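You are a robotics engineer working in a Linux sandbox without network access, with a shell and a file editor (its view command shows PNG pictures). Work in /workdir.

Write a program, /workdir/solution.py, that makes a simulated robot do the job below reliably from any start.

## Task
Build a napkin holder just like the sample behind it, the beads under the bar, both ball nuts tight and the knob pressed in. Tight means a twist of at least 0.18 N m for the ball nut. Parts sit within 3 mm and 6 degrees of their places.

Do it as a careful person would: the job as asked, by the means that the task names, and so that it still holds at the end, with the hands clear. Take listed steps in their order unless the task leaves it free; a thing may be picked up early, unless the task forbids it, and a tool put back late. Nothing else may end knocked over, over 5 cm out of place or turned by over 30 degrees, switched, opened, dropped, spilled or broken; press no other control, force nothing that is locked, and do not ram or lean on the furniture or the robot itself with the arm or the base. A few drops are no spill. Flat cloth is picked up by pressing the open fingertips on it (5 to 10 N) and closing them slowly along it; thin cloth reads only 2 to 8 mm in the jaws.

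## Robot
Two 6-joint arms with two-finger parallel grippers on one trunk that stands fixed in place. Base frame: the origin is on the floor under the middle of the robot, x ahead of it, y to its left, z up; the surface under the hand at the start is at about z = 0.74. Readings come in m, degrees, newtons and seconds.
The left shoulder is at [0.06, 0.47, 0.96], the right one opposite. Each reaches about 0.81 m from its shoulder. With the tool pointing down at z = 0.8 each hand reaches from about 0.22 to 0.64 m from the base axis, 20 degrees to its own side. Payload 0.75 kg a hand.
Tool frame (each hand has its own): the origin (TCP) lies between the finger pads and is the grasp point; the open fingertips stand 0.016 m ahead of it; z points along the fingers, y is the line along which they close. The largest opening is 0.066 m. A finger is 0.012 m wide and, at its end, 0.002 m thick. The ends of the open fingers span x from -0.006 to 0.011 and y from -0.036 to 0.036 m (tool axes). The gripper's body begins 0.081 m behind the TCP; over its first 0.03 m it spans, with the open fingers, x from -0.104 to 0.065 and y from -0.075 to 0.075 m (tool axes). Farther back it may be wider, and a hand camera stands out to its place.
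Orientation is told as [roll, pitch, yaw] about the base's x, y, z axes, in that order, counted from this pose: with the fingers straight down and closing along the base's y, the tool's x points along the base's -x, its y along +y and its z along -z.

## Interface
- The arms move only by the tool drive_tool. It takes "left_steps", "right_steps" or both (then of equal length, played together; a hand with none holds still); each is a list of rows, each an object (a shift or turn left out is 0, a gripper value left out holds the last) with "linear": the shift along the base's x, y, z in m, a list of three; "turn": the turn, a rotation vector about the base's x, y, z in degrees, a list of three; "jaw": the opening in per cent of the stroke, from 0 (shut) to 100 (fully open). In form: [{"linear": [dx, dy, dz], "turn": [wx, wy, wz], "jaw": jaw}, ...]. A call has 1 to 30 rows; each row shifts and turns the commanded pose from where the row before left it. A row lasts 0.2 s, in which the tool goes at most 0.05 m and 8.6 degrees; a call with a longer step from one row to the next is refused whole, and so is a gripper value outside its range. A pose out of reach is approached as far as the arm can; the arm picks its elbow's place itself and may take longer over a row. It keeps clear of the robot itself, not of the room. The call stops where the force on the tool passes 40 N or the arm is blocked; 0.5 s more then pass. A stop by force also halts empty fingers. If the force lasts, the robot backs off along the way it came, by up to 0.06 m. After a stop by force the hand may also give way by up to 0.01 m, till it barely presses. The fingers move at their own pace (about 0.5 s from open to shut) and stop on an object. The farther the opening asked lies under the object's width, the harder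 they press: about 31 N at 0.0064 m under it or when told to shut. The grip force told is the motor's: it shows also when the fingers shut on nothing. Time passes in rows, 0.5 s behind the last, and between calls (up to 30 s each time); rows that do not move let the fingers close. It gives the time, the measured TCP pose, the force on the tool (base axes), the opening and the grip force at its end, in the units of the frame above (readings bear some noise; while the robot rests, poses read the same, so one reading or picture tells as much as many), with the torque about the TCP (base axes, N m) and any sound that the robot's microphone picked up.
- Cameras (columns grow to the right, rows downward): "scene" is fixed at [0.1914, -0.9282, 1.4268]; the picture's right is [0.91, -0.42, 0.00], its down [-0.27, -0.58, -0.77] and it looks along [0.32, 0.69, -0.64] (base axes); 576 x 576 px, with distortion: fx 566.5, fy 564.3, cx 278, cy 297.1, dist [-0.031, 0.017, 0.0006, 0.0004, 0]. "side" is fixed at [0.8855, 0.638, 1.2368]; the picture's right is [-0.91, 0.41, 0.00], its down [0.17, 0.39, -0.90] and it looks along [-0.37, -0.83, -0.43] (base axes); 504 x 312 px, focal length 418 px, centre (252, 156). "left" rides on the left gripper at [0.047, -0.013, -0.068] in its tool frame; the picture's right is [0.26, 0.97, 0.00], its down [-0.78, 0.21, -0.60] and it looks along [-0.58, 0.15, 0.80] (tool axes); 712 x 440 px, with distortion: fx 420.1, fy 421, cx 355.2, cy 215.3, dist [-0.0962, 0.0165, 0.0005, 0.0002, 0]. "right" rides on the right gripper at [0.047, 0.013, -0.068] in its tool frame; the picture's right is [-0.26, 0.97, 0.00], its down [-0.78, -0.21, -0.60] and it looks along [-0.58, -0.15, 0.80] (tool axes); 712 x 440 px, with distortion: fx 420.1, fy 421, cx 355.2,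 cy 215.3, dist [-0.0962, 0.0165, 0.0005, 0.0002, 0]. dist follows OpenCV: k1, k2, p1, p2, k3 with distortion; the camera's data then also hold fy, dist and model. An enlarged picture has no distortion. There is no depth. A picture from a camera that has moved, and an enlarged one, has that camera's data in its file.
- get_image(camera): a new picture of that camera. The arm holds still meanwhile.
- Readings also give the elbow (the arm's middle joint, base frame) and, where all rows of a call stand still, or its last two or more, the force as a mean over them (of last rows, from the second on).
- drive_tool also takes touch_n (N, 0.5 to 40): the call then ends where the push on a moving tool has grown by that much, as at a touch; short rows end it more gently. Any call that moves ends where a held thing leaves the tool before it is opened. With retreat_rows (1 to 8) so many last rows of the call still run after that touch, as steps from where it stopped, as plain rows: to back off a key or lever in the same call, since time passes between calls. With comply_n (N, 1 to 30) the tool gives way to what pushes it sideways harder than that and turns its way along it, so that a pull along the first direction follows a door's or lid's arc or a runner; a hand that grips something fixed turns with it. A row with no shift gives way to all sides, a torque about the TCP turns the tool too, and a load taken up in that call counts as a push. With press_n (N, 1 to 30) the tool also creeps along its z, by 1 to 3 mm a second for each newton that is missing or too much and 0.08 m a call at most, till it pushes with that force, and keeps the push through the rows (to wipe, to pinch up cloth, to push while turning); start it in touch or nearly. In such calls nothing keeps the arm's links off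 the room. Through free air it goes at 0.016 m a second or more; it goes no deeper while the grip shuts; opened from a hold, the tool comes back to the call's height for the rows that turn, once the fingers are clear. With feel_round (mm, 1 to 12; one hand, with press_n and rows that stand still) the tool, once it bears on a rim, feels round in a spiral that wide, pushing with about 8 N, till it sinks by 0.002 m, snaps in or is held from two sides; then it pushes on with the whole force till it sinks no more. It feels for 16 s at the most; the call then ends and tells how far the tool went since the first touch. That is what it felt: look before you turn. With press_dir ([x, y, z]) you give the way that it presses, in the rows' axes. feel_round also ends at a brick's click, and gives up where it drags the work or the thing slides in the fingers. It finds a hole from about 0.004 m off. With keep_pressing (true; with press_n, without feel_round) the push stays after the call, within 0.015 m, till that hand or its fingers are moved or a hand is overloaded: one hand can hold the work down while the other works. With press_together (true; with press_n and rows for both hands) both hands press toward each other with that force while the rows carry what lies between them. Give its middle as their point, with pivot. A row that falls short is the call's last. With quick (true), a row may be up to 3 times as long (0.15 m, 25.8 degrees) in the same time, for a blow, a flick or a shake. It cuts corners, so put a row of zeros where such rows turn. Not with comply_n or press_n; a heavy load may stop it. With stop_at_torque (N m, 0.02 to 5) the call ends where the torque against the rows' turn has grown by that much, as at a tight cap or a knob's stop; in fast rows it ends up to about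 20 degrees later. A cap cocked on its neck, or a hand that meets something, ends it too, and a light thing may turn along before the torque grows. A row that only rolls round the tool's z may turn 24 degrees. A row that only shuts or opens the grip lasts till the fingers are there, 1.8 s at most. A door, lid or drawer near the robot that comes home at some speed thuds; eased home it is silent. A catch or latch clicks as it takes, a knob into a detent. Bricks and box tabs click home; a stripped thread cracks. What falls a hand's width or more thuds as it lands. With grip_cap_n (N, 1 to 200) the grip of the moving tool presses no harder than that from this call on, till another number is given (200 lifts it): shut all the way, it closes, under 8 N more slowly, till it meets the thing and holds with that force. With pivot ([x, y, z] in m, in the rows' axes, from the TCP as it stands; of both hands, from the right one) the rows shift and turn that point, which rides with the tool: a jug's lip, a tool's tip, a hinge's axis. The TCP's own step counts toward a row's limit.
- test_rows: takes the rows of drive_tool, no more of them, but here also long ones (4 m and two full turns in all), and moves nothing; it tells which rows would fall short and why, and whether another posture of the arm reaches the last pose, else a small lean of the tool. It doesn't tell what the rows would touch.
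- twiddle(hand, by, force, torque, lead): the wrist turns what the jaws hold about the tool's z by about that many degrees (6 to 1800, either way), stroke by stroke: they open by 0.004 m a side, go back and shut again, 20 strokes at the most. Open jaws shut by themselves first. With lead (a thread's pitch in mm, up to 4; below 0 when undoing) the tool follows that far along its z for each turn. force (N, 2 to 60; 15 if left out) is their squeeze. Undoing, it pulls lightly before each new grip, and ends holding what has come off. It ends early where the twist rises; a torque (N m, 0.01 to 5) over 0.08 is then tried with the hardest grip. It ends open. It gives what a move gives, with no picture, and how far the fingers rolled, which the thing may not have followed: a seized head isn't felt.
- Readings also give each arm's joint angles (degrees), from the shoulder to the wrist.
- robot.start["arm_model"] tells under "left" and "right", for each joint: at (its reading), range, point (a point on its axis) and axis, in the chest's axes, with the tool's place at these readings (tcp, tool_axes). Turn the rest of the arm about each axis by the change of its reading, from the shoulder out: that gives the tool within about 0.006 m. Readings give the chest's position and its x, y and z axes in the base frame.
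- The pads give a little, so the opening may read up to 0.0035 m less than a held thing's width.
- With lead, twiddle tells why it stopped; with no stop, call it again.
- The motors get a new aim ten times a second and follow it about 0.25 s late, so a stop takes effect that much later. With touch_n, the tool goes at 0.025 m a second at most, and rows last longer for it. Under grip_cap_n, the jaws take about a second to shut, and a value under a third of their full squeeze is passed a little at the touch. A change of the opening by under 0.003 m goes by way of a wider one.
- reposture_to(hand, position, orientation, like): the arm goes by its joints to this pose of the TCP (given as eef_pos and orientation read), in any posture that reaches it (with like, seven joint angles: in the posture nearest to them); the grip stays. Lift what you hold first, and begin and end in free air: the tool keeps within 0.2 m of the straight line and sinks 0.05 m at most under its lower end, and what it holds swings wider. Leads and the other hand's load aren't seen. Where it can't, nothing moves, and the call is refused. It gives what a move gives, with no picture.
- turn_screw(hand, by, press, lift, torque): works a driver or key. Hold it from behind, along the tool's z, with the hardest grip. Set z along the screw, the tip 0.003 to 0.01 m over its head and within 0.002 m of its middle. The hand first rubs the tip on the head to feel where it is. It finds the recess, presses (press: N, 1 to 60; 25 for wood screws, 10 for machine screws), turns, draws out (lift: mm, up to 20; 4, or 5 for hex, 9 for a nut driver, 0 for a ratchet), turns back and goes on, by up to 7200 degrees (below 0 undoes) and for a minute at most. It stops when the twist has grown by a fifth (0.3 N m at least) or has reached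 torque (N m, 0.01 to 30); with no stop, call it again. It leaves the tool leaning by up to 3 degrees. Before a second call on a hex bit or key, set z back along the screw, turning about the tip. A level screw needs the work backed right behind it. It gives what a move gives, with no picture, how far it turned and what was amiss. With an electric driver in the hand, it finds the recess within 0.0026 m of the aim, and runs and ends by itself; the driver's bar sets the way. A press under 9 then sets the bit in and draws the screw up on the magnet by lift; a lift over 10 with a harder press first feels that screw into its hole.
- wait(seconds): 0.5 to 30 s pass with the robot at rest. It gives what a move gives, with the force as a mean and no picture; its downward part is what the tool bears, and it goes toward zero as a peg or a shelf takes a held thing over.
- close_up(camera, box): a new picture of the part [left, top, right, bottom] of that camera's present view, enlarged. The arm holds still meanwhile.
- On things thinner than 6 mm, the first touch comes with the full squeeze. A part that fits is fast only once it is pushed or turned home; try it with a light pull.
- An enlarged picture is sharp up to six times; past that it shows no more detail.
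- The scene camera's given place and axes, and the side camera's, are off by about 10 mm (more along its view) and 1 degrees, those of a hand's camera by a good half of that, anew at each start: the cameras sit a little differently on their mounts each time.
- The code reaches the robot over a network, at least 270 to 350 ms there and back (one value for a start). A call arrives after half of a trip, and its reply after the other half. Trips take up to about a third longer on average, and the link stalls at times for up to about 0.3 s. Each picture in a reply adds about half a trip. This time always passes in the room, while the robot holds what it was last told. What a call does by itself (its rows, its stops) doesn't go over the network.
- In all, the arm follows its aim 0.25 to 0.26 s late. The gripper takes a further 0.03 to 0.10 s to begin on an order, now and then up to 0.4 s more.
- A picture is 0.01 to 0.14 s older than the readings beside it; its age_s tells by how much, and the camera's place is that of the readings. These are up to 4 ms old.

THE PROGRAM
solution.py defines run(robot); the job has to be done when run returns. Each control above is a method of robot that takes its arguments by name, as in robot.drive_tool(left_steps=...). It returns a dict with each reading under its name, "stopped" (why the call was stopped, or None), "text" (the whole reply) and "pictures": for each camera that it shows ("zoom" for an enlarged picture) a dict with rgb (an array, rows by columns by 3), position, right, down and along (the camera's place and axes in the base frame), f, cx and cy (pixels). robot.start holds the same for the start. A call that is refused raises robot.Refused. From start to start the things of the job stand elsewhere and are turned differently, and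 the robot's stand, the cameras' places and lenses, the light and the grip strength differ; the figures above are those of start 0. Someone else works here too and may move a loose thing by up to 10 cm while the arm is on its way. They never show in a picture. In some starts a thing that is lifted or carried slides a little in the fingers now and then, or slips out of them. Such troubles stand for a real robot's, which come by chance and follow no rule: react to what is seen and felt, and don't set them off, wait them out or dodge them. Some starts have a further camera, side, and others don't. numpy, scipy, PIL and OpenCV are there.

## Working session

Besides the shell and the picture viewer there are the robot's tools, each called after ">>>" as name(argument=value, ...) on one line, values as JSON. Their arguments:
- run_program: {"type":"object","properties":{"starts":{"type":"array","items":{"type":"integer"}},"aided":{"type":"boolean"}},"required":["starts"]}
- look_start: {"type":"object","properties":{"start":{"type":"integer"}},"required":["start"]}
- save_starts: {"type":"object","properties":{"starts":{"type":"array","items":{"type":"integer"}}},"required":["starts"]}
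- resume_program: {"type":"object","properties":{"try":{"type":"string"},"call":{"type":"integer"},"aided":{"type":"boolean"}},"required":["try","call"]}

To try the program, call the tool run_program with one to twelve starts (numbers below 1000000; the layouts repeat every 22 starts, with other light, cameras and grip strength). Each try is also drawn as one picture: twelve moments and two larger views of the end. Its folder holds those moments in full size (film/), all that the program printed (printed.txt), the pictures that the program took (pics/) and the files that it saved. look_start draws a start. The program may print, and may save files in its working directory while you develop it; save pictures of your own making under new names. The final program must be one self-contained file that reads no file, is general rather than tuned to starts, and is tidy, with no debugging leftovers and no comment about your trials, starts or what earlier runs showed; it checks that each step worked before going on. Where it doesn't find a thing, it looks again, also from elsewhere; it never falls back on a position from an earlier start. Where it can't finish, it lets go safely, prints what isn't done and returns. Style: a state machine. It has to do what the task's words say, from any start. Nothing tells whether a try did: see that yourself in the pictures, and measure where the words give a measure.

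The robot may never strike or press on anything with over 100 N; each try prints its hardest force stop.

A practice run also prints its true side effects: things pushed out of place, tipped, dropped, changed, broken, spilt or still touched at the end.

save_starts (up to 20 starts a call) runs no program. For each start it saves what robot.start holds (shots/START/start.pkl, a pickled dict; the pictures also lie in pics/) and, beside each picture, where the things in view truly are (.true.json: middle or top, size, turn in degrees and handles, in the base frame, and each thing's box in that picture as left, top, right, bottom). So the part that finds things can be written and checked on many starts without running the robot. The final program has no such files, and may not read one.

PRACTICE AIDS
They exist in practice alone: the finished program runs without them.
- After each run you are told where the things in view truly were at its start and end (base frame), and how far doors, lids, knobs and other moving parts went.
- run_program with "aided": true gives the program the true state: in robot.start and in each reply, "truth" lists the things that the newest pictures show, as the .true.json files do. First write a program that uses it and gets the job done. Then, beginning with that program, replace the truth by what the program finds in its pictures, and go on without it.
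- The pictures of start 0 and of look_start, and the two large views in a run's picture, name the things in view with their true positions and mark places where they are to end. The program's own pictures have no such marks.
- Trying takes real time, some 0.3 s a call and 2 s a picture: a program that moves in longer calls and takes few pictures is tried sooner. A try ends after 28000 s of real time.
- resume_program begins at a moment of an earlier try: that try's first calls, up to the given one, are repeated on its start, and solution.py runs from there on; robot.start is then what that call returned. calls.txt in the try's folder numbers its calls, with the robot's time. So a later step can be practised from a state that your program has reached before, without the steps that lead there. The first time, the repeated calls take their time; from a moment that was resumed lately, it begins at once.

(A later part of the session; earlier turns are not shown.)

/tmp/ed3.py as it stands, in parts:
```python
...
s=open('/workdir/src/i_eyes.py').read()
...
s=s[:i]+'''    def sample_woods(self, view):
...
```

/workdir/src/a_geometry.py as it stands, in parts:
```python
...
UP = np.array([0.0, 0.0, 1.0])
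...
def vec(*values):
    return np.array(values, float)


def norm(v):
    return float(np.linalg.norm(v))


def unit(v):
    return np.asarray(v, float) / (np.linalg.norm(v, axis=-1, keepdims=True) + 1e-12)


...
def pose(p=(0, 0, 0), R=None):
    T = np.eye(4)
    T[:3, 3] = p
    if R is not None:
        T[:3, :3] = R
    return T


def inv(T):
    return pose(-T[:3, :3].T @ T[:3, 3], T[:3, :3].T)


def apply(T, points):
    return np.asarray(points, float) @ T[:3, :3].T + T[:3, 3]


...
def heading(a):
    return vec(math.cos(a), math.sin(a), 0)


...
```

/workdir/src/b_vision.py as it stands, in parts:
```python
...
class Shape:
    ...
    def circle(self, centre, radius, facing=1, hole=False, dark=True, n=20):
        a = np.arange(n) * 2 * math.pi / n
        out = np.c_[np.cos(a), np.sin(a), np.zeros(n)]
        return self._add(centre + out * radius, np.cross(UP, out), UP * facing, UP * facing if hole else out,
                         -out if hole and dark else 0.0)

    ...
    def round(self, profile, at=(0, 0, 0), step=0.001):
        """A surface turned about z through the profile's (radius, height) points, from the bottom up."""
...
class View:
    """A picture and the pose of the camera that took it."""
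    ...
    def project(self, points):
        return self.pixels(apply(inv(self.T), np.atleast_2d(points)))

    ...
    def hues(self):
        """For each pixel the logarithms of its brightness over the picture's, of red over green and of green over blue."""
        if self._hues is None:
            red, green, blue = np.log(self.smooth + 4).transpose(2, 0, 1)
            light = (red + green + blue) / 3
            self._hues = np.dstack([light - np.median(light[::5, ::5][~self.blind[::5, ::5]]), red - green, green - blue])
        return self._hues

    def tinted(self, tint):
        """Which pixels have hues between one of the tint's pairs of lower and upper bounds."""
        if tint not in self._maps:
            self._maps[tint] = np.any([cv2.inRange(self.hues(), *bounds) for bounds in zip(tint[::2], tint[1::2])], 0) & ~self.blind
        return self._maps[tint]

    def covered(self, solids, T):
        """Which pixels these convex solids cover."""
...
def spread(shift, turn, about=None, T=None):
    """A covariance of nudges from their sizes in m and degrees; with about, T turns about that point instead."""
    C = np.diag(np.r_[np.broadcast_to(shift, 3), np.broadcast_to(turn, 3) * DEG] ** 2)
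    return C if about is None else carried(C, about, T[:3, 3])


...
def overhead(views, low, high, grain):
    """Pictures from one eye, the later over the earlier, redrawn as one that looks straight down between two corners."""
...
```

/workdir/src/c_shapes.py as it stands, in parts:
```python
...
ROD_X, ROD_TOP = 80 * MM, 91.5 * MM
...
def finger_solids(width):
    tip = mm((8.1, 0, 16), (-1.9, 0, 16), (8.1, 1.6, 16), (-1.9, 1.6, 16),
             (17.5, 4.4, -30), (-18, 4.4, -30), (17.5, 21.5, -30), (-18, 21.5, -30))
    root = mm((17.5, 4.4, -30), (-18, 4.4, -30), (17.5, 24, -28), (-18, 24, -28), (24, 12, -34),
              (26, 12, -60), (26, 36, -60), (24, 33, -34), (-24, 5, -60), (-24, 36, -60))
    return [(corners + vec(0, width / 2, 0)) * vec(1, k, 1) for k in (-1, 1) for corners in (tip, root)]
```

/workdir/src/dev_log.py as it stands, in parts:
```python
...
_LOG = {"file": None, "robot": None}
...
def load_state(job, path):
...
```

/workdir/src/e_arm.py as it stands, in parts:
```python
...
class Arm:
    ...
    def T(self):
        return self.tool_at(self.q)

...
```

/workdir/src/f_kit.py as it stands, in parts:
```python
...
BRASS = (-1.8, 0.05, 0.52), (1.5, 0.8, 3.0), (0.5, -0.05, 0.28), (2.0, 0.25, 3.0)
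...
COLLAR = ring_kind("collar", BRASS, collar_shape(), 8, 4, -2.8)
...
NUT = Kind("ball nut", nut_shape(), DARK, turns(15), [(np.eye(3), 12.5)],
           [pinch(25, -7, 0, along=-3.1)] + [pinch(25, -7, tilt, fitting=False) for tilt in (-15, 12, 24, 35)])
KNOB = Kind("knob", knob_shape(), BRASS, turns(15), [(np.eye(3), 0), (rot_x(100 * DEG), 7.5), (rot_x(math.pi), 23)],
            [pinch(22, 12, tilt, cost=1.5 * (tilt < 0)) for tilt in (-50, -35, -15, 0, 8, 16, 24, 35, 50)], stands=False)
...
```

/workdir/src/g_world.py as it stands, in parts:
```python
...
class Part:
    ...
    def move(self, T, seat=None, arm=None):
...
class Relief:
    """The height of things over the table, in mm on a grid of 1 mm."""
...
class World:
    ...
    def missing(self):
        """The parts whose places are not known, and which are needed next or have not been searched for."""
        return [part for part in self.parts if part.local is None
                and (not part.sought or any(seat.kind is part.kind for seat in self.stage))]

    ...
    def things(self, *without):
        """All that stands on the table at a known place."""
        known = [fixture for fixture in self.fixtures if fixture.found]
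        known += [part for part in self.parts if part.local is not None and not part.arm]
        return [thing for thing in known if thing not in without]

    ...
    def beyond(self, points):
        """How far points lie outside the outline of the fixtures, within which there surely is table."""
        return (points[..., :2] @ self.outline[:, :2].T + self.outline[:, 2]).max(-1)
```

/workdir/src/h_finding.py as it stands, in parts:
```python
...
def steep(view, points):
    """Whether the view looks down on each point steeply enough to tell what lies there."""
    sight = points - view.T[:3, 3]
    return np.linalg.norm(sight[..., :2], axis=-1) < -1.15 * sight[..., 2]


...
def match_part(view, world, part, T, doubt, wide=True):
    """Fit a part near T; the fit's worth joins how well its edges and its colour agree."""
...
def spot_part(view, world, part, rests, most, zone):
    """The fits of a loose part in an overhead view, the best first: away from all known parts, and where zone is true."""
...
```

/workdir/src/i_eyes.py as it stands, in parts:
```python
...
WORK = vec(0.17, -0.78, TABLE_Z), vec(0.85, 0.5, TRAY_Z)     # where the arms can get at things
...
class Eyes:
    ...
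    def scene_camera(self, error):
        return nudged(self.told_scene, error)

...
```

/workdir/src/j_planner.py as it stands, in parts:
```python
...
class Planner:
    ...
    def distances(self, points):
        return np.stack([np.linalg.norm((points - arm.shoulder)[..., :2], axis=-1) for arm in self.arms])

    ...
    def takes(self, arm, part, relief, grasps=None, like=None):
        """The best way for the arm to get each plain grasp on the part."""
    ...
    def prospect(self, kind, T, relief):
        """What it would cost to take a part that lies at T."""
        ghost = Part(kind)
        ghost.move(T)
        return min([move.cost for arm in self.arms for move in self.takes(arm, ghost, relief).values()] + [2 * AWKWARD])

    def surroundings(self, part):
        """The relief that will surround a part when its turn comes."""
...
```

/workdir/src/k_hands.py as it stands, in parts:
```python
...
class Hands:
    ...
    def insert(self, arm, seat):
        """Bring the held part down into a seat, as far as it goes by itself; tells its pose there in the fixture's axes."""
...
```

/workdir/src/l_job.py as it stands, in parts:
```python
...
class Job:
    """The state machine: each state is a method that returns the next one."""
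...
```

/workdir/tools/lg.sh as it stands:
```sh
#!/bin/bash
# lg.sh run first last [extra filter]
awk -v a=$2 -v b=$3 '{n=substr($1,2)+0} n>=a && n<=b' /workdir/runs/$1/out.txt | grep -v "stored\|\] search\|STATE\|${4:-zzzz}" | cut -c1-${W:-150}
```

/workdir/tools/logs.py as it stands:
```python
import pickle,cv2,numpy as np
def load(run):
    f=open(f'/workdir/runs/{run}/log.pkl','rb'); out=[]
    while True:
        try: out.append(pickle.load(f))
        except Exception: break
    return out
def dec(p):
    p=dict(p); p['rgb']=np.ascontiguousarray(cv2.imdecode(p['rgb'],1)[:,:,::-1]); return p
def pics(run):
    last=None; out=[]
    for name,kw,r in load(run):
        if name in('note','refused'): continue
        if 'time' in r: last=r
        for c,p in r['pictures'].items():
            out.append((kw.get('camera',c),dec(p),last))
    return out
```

View /workdir/view/a.png

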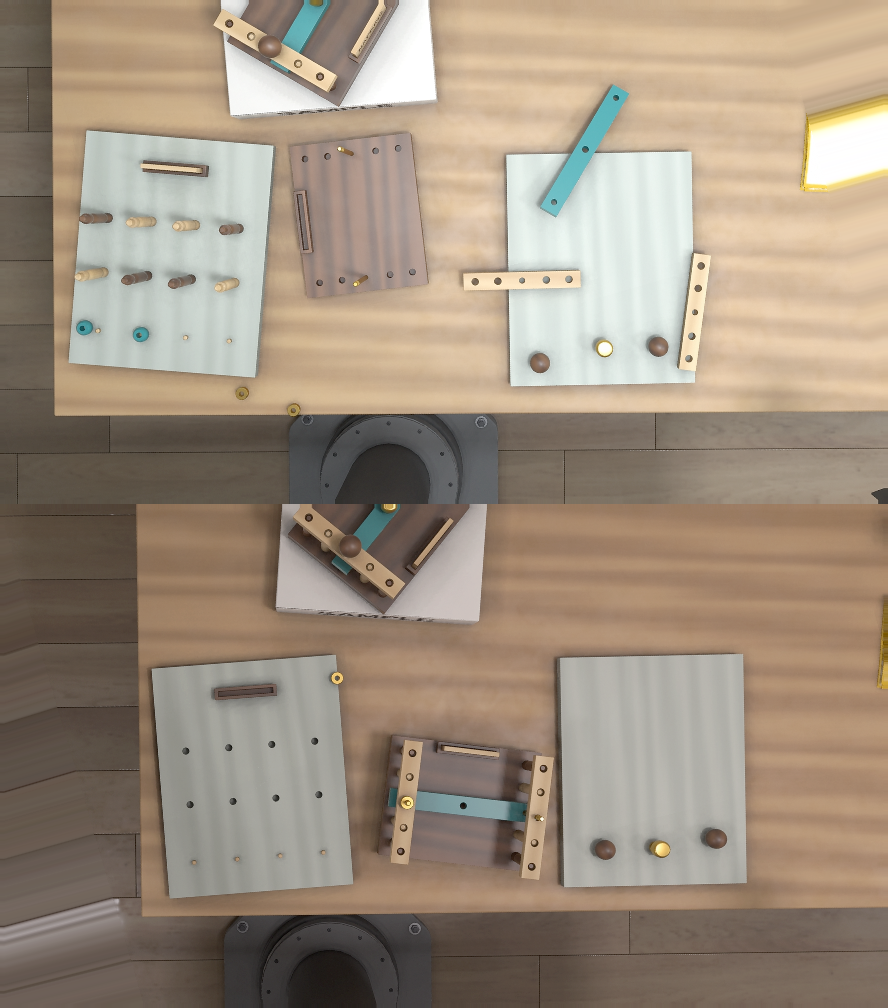

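View /workdir/view/out.png

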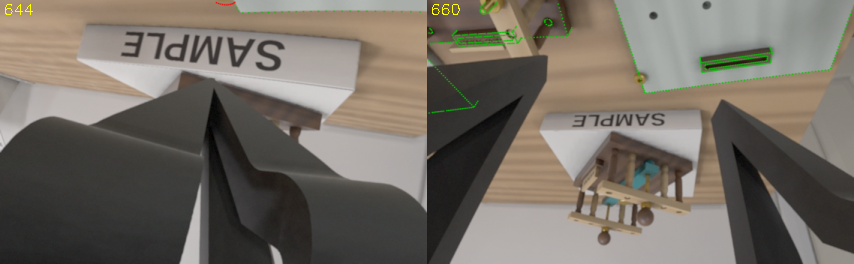

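```bash
cd /workdir/tools; cat > t_st.py <<'EOF'
# helpers: job from a snapshot, scene views and hand views of a run
from lib import *
import glob,pickle,types
class Replay0:
    class Refused(Exception): pass
    def __init__(s,run):
        s.L=load(run); s.start=dict(s.L[0][2]); s.start['pictures']={c:dec(p) for c,p in s.start['pictures'].items()}
def job_at(run,call,state='choose'):
    rb=Replay0(run); job=Job(rb); _LOG.pop('seats',None)
    f=sorted(glob.glob('/workdir/runs/%s/snap_%04d_%s.pkl'%(run,call,state)))[0]
    load_state(job,f); return job
def scene_at(job,call):
    n=0; scene=[]
    for name,kw,r in job.robot.L:
        if name in('note','refused','start'): continue
        n+=1
        if n>call: break
        if r.get('pictures') and kw['camera']=='scene':
            if name=='get_image': scene=[]
            v=View(dec(list(r['pictures'].values())[0])); v.T=job.eyes.scene_camera(job.belief['scene'])@inv(job.eyes.told_scene)@v.T; scene.append(v)
    return scene
def hand_at(job,call):
    n=0; cur=None
    for name,kw,r in job.robot.L:
        if name=='note' and kw=='view' and n==call:
            cur.T=r[1]; cur.blind=cur.covered(finger_solids(r[3]),r[2]); return cur
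        if name in('note','refused','start'): continue
        n+=1
        if n==call: cur=View(dec(list(r['pictures'].values())[0]))
def tintmap(f,tint,k=3):
    im=f.rgb[:,:,::-1].copy(); m=im//2; m[f.tinted(tint)]=(0,0,255); m[f.blind]=0
    return cv2.resize(np.hstack([im,m]),None,fx=k,fy=k,interpolation=cv2.INTER_NEAREST)
EOF
ls ../runs/028_start2213/snap_00[0-8]*; grep -n "go \|search collar" ../runs/028_start2213/out.txt | sed -n 12,32p | cut -c1-100; cat > /tmp/d1.py <<'EOF'
import sys; sys.path.insert(0,'/workdir/tools')
from t_st import *
job=job_at('028_start2213',38); sc=scene_at(job,38)
f=overhead(sc,*WORK,0.001); P=vec(.305,.055,.745); u,v=f.project(P)[0].round().astype(int)
print(f.hues()[v-5:v+6:2,u-5:u+6:2].reshape(-1,3).T, job.world.beyond(P), steep(f,P))
im=tintmap(f,BRASS,1); W=f.width
cv2.imwrite('/workdir/view/out.png',cv2.resize(np.hstack([im[v-50:v+50,u-80:u+50],im[v-50:v+50,W+u-80:W+u+50]]),None,fx=3,fy=3))
EOF
python3 /tmp/d1.py
```

```text
../runs/028_start2213/snap_0023_take_stock.pkl
../runs/028_start2213/snap_0038_choose.pkl
../runs/028_start2213/snap_0038_search.pkl
../runs/028_start2213/snap_0077_choose.pkl
../runs/028_start2213/snap_0077_shift_base.pkl
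../runs/028_start2213/snap_0087_choose.pkl
../runs/028_start2213/snap_0087_shift_base.pkl
25:[20] go left [0.26 0.57 1.05] room 176 1 1
49:[38] search collar (0.89, array([325.44, 123.75, 744.01]), array([-0.,  0.,  1.]))
50:[38] search collar (0.28, array([ 387.54, -345.01,  760.06]), array([-0., -0.,  1.]))
53:[38] go left [0.44 0.22 0.97] room 129 1 1
55:[40] search collar (-0.08, array([517.96,  63.25, 780.02]), array([-0.,  1.,  0.]))
56:[40] go left [0.26 0.57 1.05] room 130 1 1
57:[41] go right [ 0.47 -0.07  0.95] room 105 1 1
59:[43] search collar None
60:[43] go right [ 0.43 -0.34  0.97] room 126 1 1
62:[45] search collar None
63:[45] go right [ 0.26 -0.57  1.05] room 187 1 1
64:[46] go left [0.4  0.25 0.97] room 184 1 1
66:[48] search collar None
67:[48] go left [0.54 0.25 0.95] room 110 1 1
69:[50] search collar None
70:[50] go left [0.41 0.09 0.97] room 110 1 1
72:[52] search collar None
73:[52] go left [0.52 0.12 0.93] room 89 1 1
75:[54] search collar (0.33, array([536.4 ,  51.48, 747.93]), array([ 0.,  1., -0.]))
76:[54] go left [0.24 0.27 0.97] room 86 1 1
78:[56] search collar NoneTraceback (most recent call last):
  File "/tmp/d1.py", line 3, in <module>
    job=job_at('028_start2213',38); sc=scene_at(job,38)
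  File "/workdir/tools/t_st.py", line 9, in job_at
    rb=Replay0(run); job=Job(rb); _LOG.pop('seats',None)
                                  ^^^^
NameError: name '_LOG' is not defined
```

View /workdir/view/out.png

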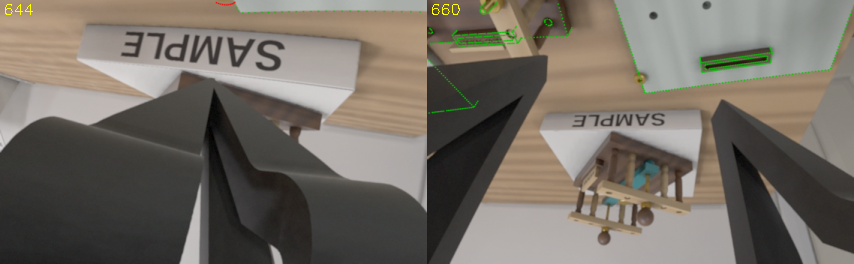

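```bash
cd /workdir/tools; sed -i 's/^import glob,pickle,types/import glob,pickle,types\nfrom lib import _LOG/' t_st.py; python3 /tmp/d1.py
```

```text
[[-0.58 -0.5  -0.47 -0.49 -0.73 -0.31 -0.36 -0.35 -0.36 -0.32 -0.37 -0.76 -0.46 -0.5  -0.39 -0.34 -0.3  -0.65 -0.86 -0.59 -0.64 -0.37 -0.35 -0.31 -1.07 -0.78 -0.8  -0.39 -0.35 -0.38 -0.65 -1.
  -0.71 -0.37 -0.4  -0.46]
 [ 0.26  0.27  0.29  0.31  0.37  0.25  0.22  0.22  0.24  0.24  0.26  0.36  0.23  0.22  0.22  0.23  0.23  0.32  0.31  0.2   0.21  0.21  0.22  0.24  0.37  0.28  0.25  0.21  0.22  0.24  0.28  0.34
   0.27  0.23  0.22  0.24]
 [ 0.73  0.78  0.78  0.8   0.8   0.36  0.76  0.76  0.78  0.78  0.73  0.76  0.69  0.52  0.57  0.75  0.76  0.86  0.7   0.26  0.33  0.66  0.82  0.68  0.94  0.41  0.41  0.65  0.79  0.64  0.84  1.
   0.81  0.76  0.73  0.47]] 0.0404085166863824 True
```

View /workdir/view/out.png

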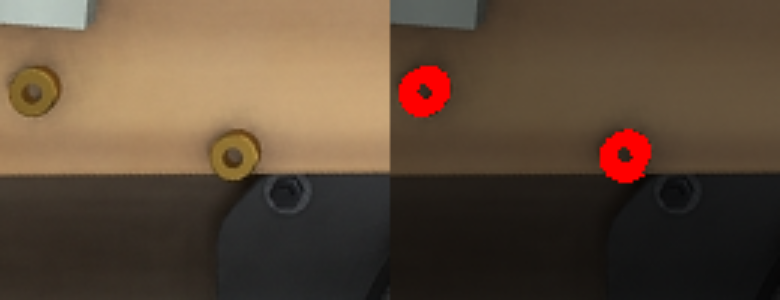

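```bash
cd /workdir/tools; grep -n "^def sweep" -A42 ../src/b_vision.py; cat > /tmp/d1.py <<'EOF'
import sys; sys.path.insert(0,'/workdir/tools')
from t_st import *
job=job_at('028_start2213',38); sc=scene_at(job,38); w=job.world
f=overhead(sc,*WORK,0.001)
print([(p.kind.name,p.T[:3,3]) for p in w.parts if p.local is not None and p.kind in (KNOB,COLLAR,NUT)])
part=w.missing[0]
for fit in spot_part(f,w,part,COLLAR.rests[:1],4,lambda p:(w.beyond(p)<.07)&steep(f,p)): print(fit.T[:3,3],fit.worth,fit.support,fit.count,fit.cost)
fit=match_part(f,w,part,pose(vec(.305,.055,.744)),spread(.003,.3)); print(fit.T[:3,3],fit.worth,fit.support,fit.count,fit.cost)
EOF
python3 /tmp/d1.py
```

```text
455:def sweep(view, members, poses, gate, most, step=2, block=128):
456-    """Slide the members, in each of the poses, over an overhead view; the best places as (score, pixel, index of the pose)."""
457-    gate = gate[::step, ::step]
458-    score, which = np.zeros(gate.shape, np.float32), np.zeros(gate.shape, int)
459-    border, maps = 130, None
460-    for top, left in itertools.product(range(0, gate.shape[0], block), range(0, gate.shape[1], block)):
461-        v, u = np.nonzero(gate[top:top + block, left:left + block])
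462-        if not len(v):
463-            continue
464-        if maps is None:
465-            maps = np.pad((view.edge_maps(step) * 255).astype(np.uint8), ((0, 0), (border, border), (border, border)))
466-        v0, v1, u0, u1 = top + v.min(), top + v.max() + 1, left + u.min(), left + u.max() + 1
467-        middle = vec(u0 + u1, v0 + v1) * step / 2
468-        for index, T in enumerate(poses):
469-            T = pose(view.on_level(middle, T[2, 3])[0], T[:3, :3])
470-            points, normals, _, _ = contour(view, members, T, (), 1.5 * step, whole=True)
471-            pick = np.linspace(0, len(points) - 1, min(len(points), 140)).astype(int)
472-            cells = np.clip(np.round((view.project(apply(T, points[pick])) - middle) / step), -border, border).astype(int) + border
473-            layers = np.round(np.arctan2(normals[pick, 1], normals[pick, 0]) / (math.pi / 8)).astype(int) % 8
474-            total = np.zeros((v1 - v0, u1 - u0), np.uint16)
475-            for layer, (du, dv) in zip(layers, cells):
476-                total += maps[layer, v0 + dv:v1 + dv, u0 + du:u1 + du]
477-            total = total / (255.0 * len(pick))
478-            better = total > score[v0:v1, u0:u1]
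479-            score[v0:v1, u0:u1][better], which[v0:v1, u0:u1][better] = total[better], index
480-    score *= gate
481-    found = []
482-    while len(found) < most and score.max() > 0.15:
483-        v, u = np.unravel_index(score.argmax(), score.shape)
484-        found.append((float(score[v, u]), vec(u, v) * step, which[v, u]))
485-        cv2.circle(score, (int(u), int(v)), 5, 0, -1)
486-    return found
[('collar', array([0.33, 0.12, 0.74])), ('ball nut', array([ 0.39, -0.41,  0.77])), ('ball nut', array([ 0.37, -0.26,  0.77])), ('knob', array([0.3 , 0.06, 0.74]))]
[ 0.39 -0.35  0.76] 0.28237817460820214 0.724743312601411 49 0.939893804045284
[ 0.39 -0.34  0.76] 0.2101275758543643 0.3669745896838522 43 0.9950225375763411
[0.3  0.06 0.74] 0.2541513402604369 1.0 7 0.23108246744539104
```

```bash
cd /workdir/tools; grep -h "search knob" ../runs/02[678]_*/out.txt | cut -c1-90 | awk '{printf "%s ", $4}'; echo; cat > /tmp/d1.py <<'EOF'
import sys; sys.path.insert(0,'/workdir/tools')
from t_st import *
job=job_at('028_start2213',38); sc=scene_at(job,38); w=job.world
f=overhead(sc,*WORK,0.001)
for p in w.parts:
    if p.kind in (KNOB,COLLAR): p.move(None)
for kind in (KNOB,COLLAR):
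  part=next(p for p in w.parts if p.kind is kind)
  for rests in (kind.rests[:1],kind.rests[1:]):
    for fit in spot_part(f,w,part,rests,4,lambda p:(w.beyond(p)<.07)&steep(f,p)): print(kind.name,fit.T[:3,3]*1e3,fit.T[2,:3],'%.2f %.2f %d %.1f'%(fit.worth,fit.support,fit.count,fit.cost))
P=vec(.387,-.345,.77); u,v=f.project(P)[0].round().astype(int)
im=tintmap(f,BRASS,1); W=f.width
print(f.hues()[v-4:v+5:4,u-4:u+5:4].reshape(-1,3).T, f.rgb[v,u])
cv2.imwrite('/workdir/view/out.png',cv2.resize(np.hstack([im[v-30:v+30,u-40:u+40],im[v-30:v+30,W+u-40:W+u+40]]),None,fx=4,fy=4))
EOF
python3 /tmp/d1.py
```

```text
(0.91, (0.58, (0.79, (0.86, (0.94, (0.96, (1.0, (1.0, (0.94, (1.0, (0.95, (0.98, (1.0, (1.0, (0.97, (1.0, (0.97, (0.61, (0.96, (0.47, (1.0, (0.97, (1.0, (0.95, (1.0, (1.0, (0.95, (0.97, (0.65, (1.0, (1.0, (0.46, None None None None (0.19, None None None (0.22, None None (0.31, None None None None (0.96, (1.0, 
knob [303.49  56.7  740.03] [0. 0. 1.] 0.65 0.68 35 0.1
knob [ 389.76 -343.21  756.  ] [0. 0. 1.] 0.64 1.00 31 0.0
knob [325.03 123.96 740.01] [ 0. -0.  1.] 0.49 0.53 36 0.3
knob [338.01 117.59 739.94] [0. 0. 1.] 0.18 0.27 33 0.2
knob [ 389.19 -343.51  779.08] [-0.  0. -1.] 0.47 0.78 63 1.4
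knob [329.66 118.27 763.04] [-0. -0. -1.] 0.45 0.52 71 0.2
knob [303.87  54.68 763.13] [-0. -0. -1.] 0.43 0.46 65 2.7
knob [ 397.4  -334.    763.43] [-0.    0.97 -0.23] 0.27 0.46 80 0.5
collar [303.92  57.04 743.98] [-0.  0.  1.] 0.92 0.92 44 0.1
collar [325.44 123.75 744.01] [-0.  0.  1.] 0.89 0.89 49 0.2
collar [ 387.54 -345.01  760.06] [-0. -0.  1.] 0.28 0.72 49 0.9
collar [289.27  44.25 743.94] [-0.  0.  1.] 0.11 0.31 46 1.5
collar [324.54 125.13 748.  ] [-0.  1. -0.] 0.51 0.52 47 1.3
collar [303.01  57.86 747.97] [0. 1. 0.] 0.50 0.50 47 0.6
collar [290.28  56.71 748.05] [-0.  1. -0.] 0.24 0.61 32 3.3
collar [ 386.83 -346.75  764.14] [-0.  1.  0.] 0.19 0.50 49 1.8
[[ 0.59  0.59  0.59  0.59  0.59  0.58  0.5   0.51  0.47]
 [-0.    0.   -0.    0.    0.   -0.    0.    0.    0.  ]
 [ 0.   -0.    0.    0.    0.    0.03  0.26  0.23  0.32]] [252 252 252]
```

View /workdir/view/out.png

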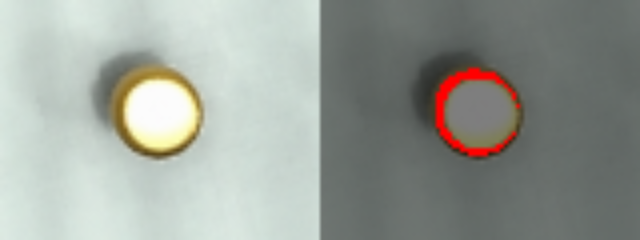

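```bash
cd /workdir/tools; cat > /tmp/d2.py <<'EOF'
import sys; sys.path.insert(0,'/workdir/tools')
from t_st import *
job=job_at('028_start2202',641); w=job.world; pl=job.planner
p=next(p for p in w.parts if p.kind is COLLAR and not p.done); print(p.T[:3,3], pl.distances(p.T[:3,3]))
rel=Relief(w.things(p))
print('prospect now',pl.prospect(COLLAR,p.T,rel),pl.prospect(COLLAR,p.T,pl.surroundings(p)))
for arm in job.arms:
    print(arm.hand,[(round(m.cost,1),round(float(np.degrees(np.arccos(-m.taking[2,2]))))) for m in pl.takes(arm,p,rel).values()])
job=job_at('028_start2202',37); w=job.world; pl=job.planner
for p in w.parts:
    if p.kind is COLLAR: print(p.T[:3,3],pl.prospect(COLLAR,p.T,pl.surroundings(p)))
# reach map for a flat collar on rack level
for d in (0.6,.62,.64,.66,.68,.7,.72,.74):
    arm=job.arms[0]; T=pose(arm.shoulder*vec(1,1,0)+d*heading(0.1)+UP*.744)
    print(d, round(pl.prospect(COLLAR,T,Relief([])),1), end='; ')
EOF
python3 /tmp/d2.py; grep "LOOSEN\|DRAG\|dragged\|refind collar\|TROUBLE\|MOVE collar\|NO ROUTE\|search collar\|gone collar" ../runs/028_start2205/out.txt | cut -c1-125 | head -44
```

```text
[0.6  0.01 0.76] [0.72 0.72]
prospect now 18.0 18.0
left []
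right []
[0.41 0.21 0.76] 0.013843137693834861
[0.6  0.01 0.76] 18.0
0.6 0.4; 0.62 0.6; 0.64 1.1; 0.66 1.4; 0.68 2.2; 0.7 4.1; 0.72 18.0; 0.74 18.0; [37] search collar (0.54, array([546.09,  44.35, 747.98]), array([-0.,  1.,  0.]))
[37] search collar None
[39] search collar None
[42] search collar None
[44] search collar None
[47] search collar None
[49] search collar (0.21, array([525.22,   8.52, 748.09]), array([-0.,  1.,  0.]))
[51] search collar None
[53] search collar (0.31, array([546.02,  12.46, 748.09]), array([0., 1., 0.]))
[55] search collar None
[57] search collar (0.18, array([423.35, -20.62, 747.67]), array([0., 1., 0.]))
[59] search collar (0.34, array([451.71, 323.34, 748.13]), array([0., 1., 0.]))
[62] search collar None
[65] search collar (0.24, array([705.62, 319.66, 748.24]), array([ 0.,  1., -0.]))
[67] search collar (0.27, array([340.43, 317.43, 748.15]), array([ 0.,  1., -0.]))
[70] search collar None
[72] search collar (0.99, array([ 368.43, -144.75,  744.  ]), array([-0.,  0.,  1.]))
[74] refind collar 0.90 0.90/105 [-0.39 -0.09 -0.19  0.51 -0.82  0.02]
[104] LOOSEN bar [ 0.68 -0.37  0.75] [-0.   -0.01  1.  ] None
[104] DRAG right 0.2/6.4 [-16.91   6.16   0.  ]
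[106] LOOSEN rail [ 0.48 -0.53  0.75] [0. 0. 1.] None
[106] DRAG right 0.0/0.6 [ 27.58 -23.14   0.  ]
[116] dragged [ 30.07 -25.02  -1.5   -0.14   0.14  -0.35] [ 27.58 -23.14   0.  ] [-3.4  0.4  2.3]
[119] LOOSEN collar [0.55 0.04 0.75] [-0.  1.  0.] None
[119] DRAG right 2.0/8.7 [ -4.69 -26.59   0.  ]
[121] refind collar 0.95 0.99/64 [-5.48  2.39 -0.23 -0.86 -0.13 -0.45]
[121] LOOSEN collar [0.54 0.05 0.75] [0.   1.   0.02] None
[126] refind collar 0.79 0.80/41 [ 1.09  0.81 -0.03  0.06  0.   -0.28]
[126] LOOSEN collar [0.54 0.05 0.75] [0. 1. 0.] None
[126] DRAG right 2.0/9.0 [ -4.69 -26.59   0.  ]
[131] refind collar 0.98 0.98/58 [-1.24 -0.71 -0.24 -0.92 -0.14 -0.16]
[141] dragged [ -6.18 -22.24 -15.15  -0.13   0.36   0.2 ] [ -4.69 -26.59   0.  ] [ 4.3  5.2 -0.3]
[143] refind collar 0.86 0.91/114 [ 5.68  4.4  -0.28 -0.02 -0.39  0.04]
[270] TROUBLE the bar slipped out of the fingers
[287] gone collar [0.54 0.04 0.74]
[287] search collar (0.8, array([ 447.31, -355.39,  759.99]), array([0., 0., 1.]))
[321] TROUBLE the fingers did not get down beside the dark spindle
[347] TROUBLE the fingers did not get down beside the dark spindle
[801] MOVE collar right 5.4/6.2 True [ 0.45 -0.36  0.76] [ 0.42 -0.05  0.84]
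[803] refind collar 0.70 0.96/93 [ 0.17  0.34 -0.05 -0.31  0.17 -0.  ]
[821] MOVE collar right 0.0/0.5 True [ 0.46 -0.36  0.76] [ 0.52 -0.18  0.84]
[824] refind collar 0.00 0.01/111 [ 0.38  0.31 -0.   -0.07 -0.09 -0.  ]
[824] TROUBLE a collar is not where it was
[841] search collar (0.63, array([ 375.39, -401.98,  760.07]), array([-0.,  0.,  1.]))
```

```bash
cd /workdir; grep "LOOSEN\|DRAG\|dragged\|refind collar\|TROUBLE" runs/028_start2202/out.txt | awk '{n=substr($1,2)+0} n<560' | cut -c1-125 | head -14; echo;  grep "LOOSEN\|DRAG\|dragged\|refind collar\|TROUBLE\|MOVE\|NO ROUTE\|search collar\|gone\|search knob\|CHECK" runs/028_start2205/out.txt | awk '{n=substr($1,2)+0} (n>140 && n<290) || n>800' | cut -c1-125 | grep -v "None" | head -50
```

```text
[90] LOOSEN collar [0.6  0.01 0.76] [0. 0. 1.] None
[90] LOOSEN collar [0.6  0.01 0.76] [0. 0. 1.] None
[541] TROUBLE the fingers did not close on the rail

[141] dragged [ -6.18 -22.24 -15.15  -0.13   0.36   0.2 ] [ -4.69 -26.59   0.  ] [ 4.3  5.2 -0.3]
[143] refind collar 0.86 0.91/114 [ 5.68  4.4  -0.28 -0.02 -0.39  0.04]
[143] MOVE bead left 1.2/2.2 True [0.37 0.18 0.76] [ 0.43 -0.05  0.77]
[171] CHECK bead 0.8
[171] MOVE bead left 0.5/5.1 False [0.37 0.24 0.76] [0.33 0.   0.75]
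[194] MOVE bead right 0.0/0.5 True [0.33 0.   0.75] [ 0.52 -0.18  0.77]
[241] CHECK bead -0.6
[241] MOVE bar right 5.4/6.8 True [ 0.68 -0.37  0.75] [ 0.47 -0.12  0.78]
[244] MOVE bar right 4.8/9.6 False [ 0.68 -0.37  0.75] [ 0.47 -0.42  0.76]
[262] MOVE bar right 0.1/0.2 True [ 0.47 -0.42  0.76] [ 0.47 -0.12  0.78]
[270] TROUBLE the bar slipped out of the fingers
[287] gone collar [0.54 0.04 0.74]
[287] search collar (0.8, array([ 447.31, -355.39,  759.99]), array([0., 0., 1.]))
[287] MOVE bar right 0.1/0.3 True [ 0.48 -0.41  0.76] [ 0.47 -0.12  0.78]
[801] CHECK rail -0.0
[801] MOVE collar right 5.4/6.2 True [ 0.45 -0.36  0.76] [ 0.42 -0.05  0.84]
[803] refind collar 0.70 0.96/93 [ 0.17  0.34 -0.05 -0.31  0.17 -0.  ]
[821] CHECK collar -1.4
[821] MOVE collar right 0.0/0.5 True [ 0.46 -0.36  0.76] [ 0.52 -0.18  0.84]
[824] refind collar 0.00 0.01/111 [ 0.38  0.31 -0.   -0.07 -0.09 -0.  ]
[824] TROUBLE a collar is not where it was
[841] search collar (0.63, array([ 375.39, -401.98,  760.07]), array([-0.,  0.,  1.]))
[841] NO ROUTE collar
[843] refind collar 0.77 0.84/24 [ 0.36 -1.    0.04 -0.03 -0.1  -0.  ]
[843] TROUBLE a collar is not where it was
[860] search collar (0.67, array([ 372.01, -406.32,  759.98]), array([-0., -0.,  1.]))
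[860] MOVE collar right 16.1/16.8 True [ 0.37 -0.41  0.76] [ 0.52 -0.18  0.84]
[862] refind collar 0.12 0.20/31 [-0.49  0.75  0.02  0.19 -0.1   0.  ]
[862] TROUBLE a collar is not where it was
[878] search collar (0.27, array([ 363.  , -402.83,  764.03]), array([-0.,  1., -0.]))
[880] search collar (0.45, array([ 372.46, -394.79,  759.86]), array([0., 0., 1.]))
[883] search collar (0.84, array([542.65,  40.79, 744.02]), array([-0.,  0.,  1.]))
[883] NO ROUTE collar
[883] DRAG left 0.6/5.4 [ -9.   -15.59   0.  ]
[885] refind collar 0.79 0.81/88 [-0.28  1.12 -0.31  2.72 -0.27  0.02]
[890] dragged [ -3.35 -12.62  -2.73  -0.13  -0.14   0.47] [ -9.   -15.59   0.  ] [-4.8  5.3  3.4]
[894] refind collar 0.90 0.99/67 [-9.09  2.92 -0.33 -0.7  -0.53  0.  ]
[894] MOVE collar left 2.4/7.3 False [0.53 0.03 0.74] [ 0.33 -0.03  0.74]
[896] refind collar 0.89 0.91/94 [ 0.13 -0.4   0.15  1.08  0.6   0.01]
[912] MOVE collar right 0.0/0.5 True [ 0.34 -0.03  0.74] [ 0.52 -0.18  0.84]
[915] refind collar 0.92 0.93/109 [-1.21  0.38 -0.42 -0.05 -0.63 -0.01]
[942] CHECK collar -0.6
[942] MOVE ball nut right 0.0/0.0 True [ 0.39 -0.47  0.77] [ 0.42 -0.05  0.85]
[1077] CHECK ball nut 1.0
[1077] MOVE ball nut right 0.0/0.0 True [ 0.38 -0.33  0.77] [ 0.51 -0.18  0.85]
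[1151] CHECK ball nut 0.1
[1151] MOVE knob right 0.0/0.0 True [ 0.38 -0.4   0.76] [ 0.46 -0.11  0.78]
[1171] CHECK knob -0.7
```

```bash
cd /workdir; grep -n "MOVE\|TROUBLE\|LOOSEN\|NO ROUTE" runs/028_start2212/out.txt | tail -16 | cut -c1-130; n=$(grep "does not go over" runs/028_start2212/out.txt | head -1 | sed 's/\[\([0-9]*\)\].*/\1/'); W=130 tools/lg.sh 028_start2212 $((n-62)) $((n+3)) "go " | cut -c1-125
```

```text
642:[599] LOOSEN rail [ 0.54 -0.44  0.76] [0. 0. 1.] 0.03
659:[616] NO ROUTE rail
661:[616] LOOSEN rail [ 0.54 -0.43  0.76] [-0.  0.  1.] 0.03
678:[631] NO ROUTE rail
680:[631] LOOSEN rail [ 0.54 -0.43  0.76] [0. 0. 1.] 0.029
697:[647] NO ROUTE rail
699:[647] LOOSEN rail [ 0.54 -0.44  0.76] [-0. -0.  1.] 0.03
716:[665] NO ROUTE rail
718:[665] LOOSEN rail [ 0.54 -0.44  0.76] [ 0. -0.  1.] 0.029
735:[679] NO ROUTE rail
737:[679] LOOSEN rail [ 0.54 -0.44  0.76] [-0. -0.  1.] 0.029
754:[696] NO ROUTE rail
756:[696] LOOSEN rail [ 0.54 -0.43  0.76] [0. 0. 1.] 0.03
773:[716] NO ROUTE rail
775:[716] LOOSEN rail [ 0.55 -0.43  0.76] [ 0. -0.  1.] 0.03
792:[734] NO ROUTE rail
[462] push [512.18 -50.95 796.4 ] [-1.1 -3.2 15.4]
[466] look right base 0.90/211/3
[466] inspect name plate 0.97 0.99/54 [ 0.1  -0.87  0.55  2.02  0.25 -0.31]
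[466] CHECK name plate 0.6
[466] MOVE rail right 1.5/4.1 True [ 0.56 -0.47  0.76] [0.44 0.06 0.83]
[469] look right
[469] refind rail 0.94 0.94/216 [ 0.39 -0.33 -0.13 -0.29  0.61  0.3 ]
[469]   other 0.96 0.93 0.94/214 [ 0.38 -0.3  -0.09 -0.3   0.86  0.35]
[470]   settle 0 [-1.24  0.78  0.9 ] [0.05 0.14 0.09]
[472]   settle 1 [-0.09 -0.01  0.59] [ 0.01 -0.03  0.02]
[473] down [-0.76  0.03 -0.58 -0.06  0.2  -0.11] [-1.1 -0.5  1.4]
[474] grip 20.9 33.0 [-0.57 -0.06 -1.18 -0.31 -0.21 -0.32] [-1.1 -0.5  1.8]
[475] lift [-0.22 -0.11 20.14 -0.44  0.26 -0.23] [ 0.4 -0.9 -2.6]
[477] look right base 0.91/284/3 rack 0.97/229/7
[477] hold rail [(0.84, 185)] [-0.48  0.2   0.87 -0.69 -0.46 -0.13]
[479] look right base 0.90/318/2 rack 0.96/200/1
[479] hold rail [(0.91, 184)] [ 0.86  0.21 -1.62  0.61 -0.08 -0.07]
[482]   settle 3 [ 0.25  0.46 -0.2 ] [-0.02 -0.04 -0.1 ]
[483] sink [0.13 0.53 2.91] [0.9 0.1 1.7] 0.0
[484] sink [-0.09  0.34 -4.25] [-1.3 -3.   0.5] 0.0
[488] second [0.4  1.81 5.93] [-0.1  1.1  6.2]
[493] second [2.61 2.03 5.15] [-3.5 -4.6  4.6]
[494] sink [3.3  5.68 5.62] [-1.1  1.5  8. ] 0.0
[498] second [-2.33 -0.6   5.58] [2.6 8.6 0.6]
[499] sink [-2.49 -0.61  0.72] [3.8 5.8 0. ] 0.0
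[500] sink [-2.59 -0.9   0.27] [0.4 1.2 0.6] 2.5
[501] sink [-2.79 -0.86  0.08] [1.4 0.  3.6] 5.0
[502] sink [-2.3  -1.03  0.27] [3.1 3.8 2.9] 7.5
[504] second [ 0.84  3.38 16.73] [ 0.6  2.9 -0.5]
[505] sink [2.53 4.09 8.55] [-1.8  0.9  2.2] 0.0
[506] sink [3.69 7.04 6.1 ] [-2.1 -0.4  6.5] 0.0
[509] second [0.24 3.75 4.42] [-3.2 -6.5  0.6]
[510] sink [0.6  4.48 0.26] [-1.6 -1.9  2. ] 0.0
[511] sink [1.04 5.39 0.47] [0.9 3.6 5.7] 2.5
[512] sink [ 1.02  4.69 -0.03] [0.8 1.4 6.9] 5.0
[517] second [-2.17  0.41  5.89] [2.6 8.6 1.3]
[518] sink [-2.05  0.76  5.18] [-0.1  3.6  5.4] 0.0
[519] sink [-1.77  3.12  5.82] [-2.1  4.2  7.3] 0.0
[521] second [ 9.35  0.65 20.83] [-0.6  2.7  8.2]
[523] second [ 5.22  4.22 20.26] [2.1 2.3 9. ]
[526] look right loosened base 0.82/236/3 rack 0.93/151/2
[526] MOVE rail right 0.0/4.9 False [ 0.34 -0.08  0.97] [ 0.54 -0.37  0.76]
```

```bash
cd /workdir/tools; grep -n "def base_shape" -A10 ../src/c_shapes.py; grep -n "def rail_shape" -A6 ../src/c_shapes.py; grep -n "^ROD" ../src/c_shapes.py; cat > /tmp/d3.py <<'EOF'
import sys; sys.path.insert(0,'/workdir/tools')
from t_st import *
best=[]
for run in ['028_start2212','028_start2207','028_start2219']:
    n=0
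    for name,kw,r in load(run):
        if name=='note' and kw=='view' and n<330:
            v=View(dec(pic)); v.T=r[1]; B=dict(r[4])['base']
            for x in (-ROD_X,ROD_X):
                P=apply(B,(x,0,.078)); d=P-v.T[:3,3]; px=v.project(P)[0]
                if 40<px[0]<670 and 40<px[1]<190 and abs(unit(d)[2])<.8:
                    if norm(d)<.2:
                        im=v.rgb[:,:,::-1].copy(); u,w=px.astype(int); c=cv2.resize(im[w-40:w+40,u-30:u+30],None,fx=4,fy=4,interpolation=cv2.INTER_CUBIC)
                        for z in (.0915,.0755):
                            q=(v.project(apply(B,(x,0,z)))[0]-(u-30,w-40)+.5)*4; cv2.circle(c,(int(q[0]),int(q[1])),2,(0,0,255),-1)
                        best.append((norm(d)/np.sqrt(1-unit(d)[2]**2),(255*(c/255.)**.6).astype(np.uint8)))
        if name in('note','refused','start'): continue
        n+=1
        if r.get('pictures'): pic=list(r['pictures'].values())[0]
best.sort(key=lambda b:b[0]); print(len(best))
cv2.imwrite('/workdir/view/out.png',np.hstack([b[1] for b in best[:12:3]]))
EOF
python3 /tmp/d3.py; grep -h "second" ../runs/028_*/out.txt | awk '{print}' | cut -c1-60 | paste - - | head -24
```

```text
26:def base_shape():
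27-    shape = block_shape(98, 78, 20)
28-    for x in (-ROD_X, ROD_X):
29-        for y in HOLES_Y:
30-            shape.circle(vec(x, y, 0), 4 * MM, hole=True)
31-        shape.round(mm((2.75, 2), (2.75, 90.5), (1.8, 91.5)), (x, 0, 0), 0.002).post(2.9 * MM, 0, ROD_TOP, (x, 0, 0))
32-        shape.circle(vec(x, 0, ROD_TOP), 1.8 * MM, n=10)
33-    return shape
34-
35-
36-def block_shape(half_x, half_y, height):
80:def rail_shape():
81-    return strip_shape(75, 11, [(0, 3.6), (-31, 4.2), (31, 4.2), (-60, 4.2), (60, 4.2)])
82-
83-
84-def bar_shape():
85-    return strip_shape(94, 12, [(0, 3.6), (-80, 3.8), (80, 3.8)])
86-
8:ROD_X, ROD_TOP = 80 * MM, 91.5 * MM
25
[580] second [-1.02 -0.53  4.56] [1.4 1.3 0.8]	[606] second [-0.7  -0.71  3.87] [ 1.8 -0.7  1.3]
[638] second [-0.85 -0.58 -0.67] [ 1.4 -0.2  1.3]	[667] second [-1.04  0.05  4.78] [0.2 0.1 9.4]
[669] second [ 1.76  4.94 13.1 ] [-0.2 -0.7  1. ]	[675] second [-3.32  0.32  5.22] [2.6 2.2 1.9]
[763] second [-1.67 -0.62  3.99] [0.5 0.5 1.6]	[792] second [-0.64 -0.08  4.54] [-1.3 -1.9  4.4]
[535] second [-0.8  -1.21  1.48] [2.  1.  1.7]	[559] second [0.88 0.5  5.95] [-2.  -6.4 23.5]
[561] second [ 1.36  5.43 12.32] [-2.2 -1.4 -0.1]	[564] second [ 1.09  1.33 12.39] [-0.4  1.1  1.6]
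[642] second [-1.95  0.08  3.17] [-1.  -1.4  1. ]	[488] second [0.4  1.81 5.93] [-0.1  1.1  6.2]
[493] second [2.61 2.03 5.15] [-3.5 -4.6  4.6]	[498] second [-2.33 -0.6   5.58] [2.6 8.6 0.6]
[504] second [ 0.84  3.38 16.73] [ 0.6  2.9 -0.5]	[509] second [0.24 3.75 4.42] [-3.2 -6.5  0.6]
[517] second [-2.17  0.41  5.89] [2.6 8.6 1.3]	[521] second [ 9.35  0.65 20.83] [-0.6  2.7  8.2]
[523] second [ 5.22  4.22 20.26] [2.1 2.3 9. ]	[551] second [-0.3  -0.11  4.69] [ 0.7 -0.1  0.7]
[581] second [-0.77 -0.23  5.37] [-2.3 -2.   5.6]	[609] second [0.28 0.72 4.65] [ 0.7 -0.1  1.9]
[451] second [-1.56  4.55  7.37] [-0.7  0.  13.1]	[454] second [1.88 4.12 7.81] [-1.7 -1.8  5.3]
[459] second [-2.31  0.39  7.48] [3.  4.7 2.5]	[502] second [-3.09 -0.76  4.52] [0.6 1.4 2.7]
[503] second [-1.29 -0.89  3.38] [0.8 1.1 1.5]	[528] second [-0.52  0.33  4.39] [0.2 0.  0.4]
[475] second [-2.21 -0.15  1.97] [-1.8 -1.5  1.6]	[503] second [-1.85  0.12  4.75] [1.1 0.1 1.8]
```

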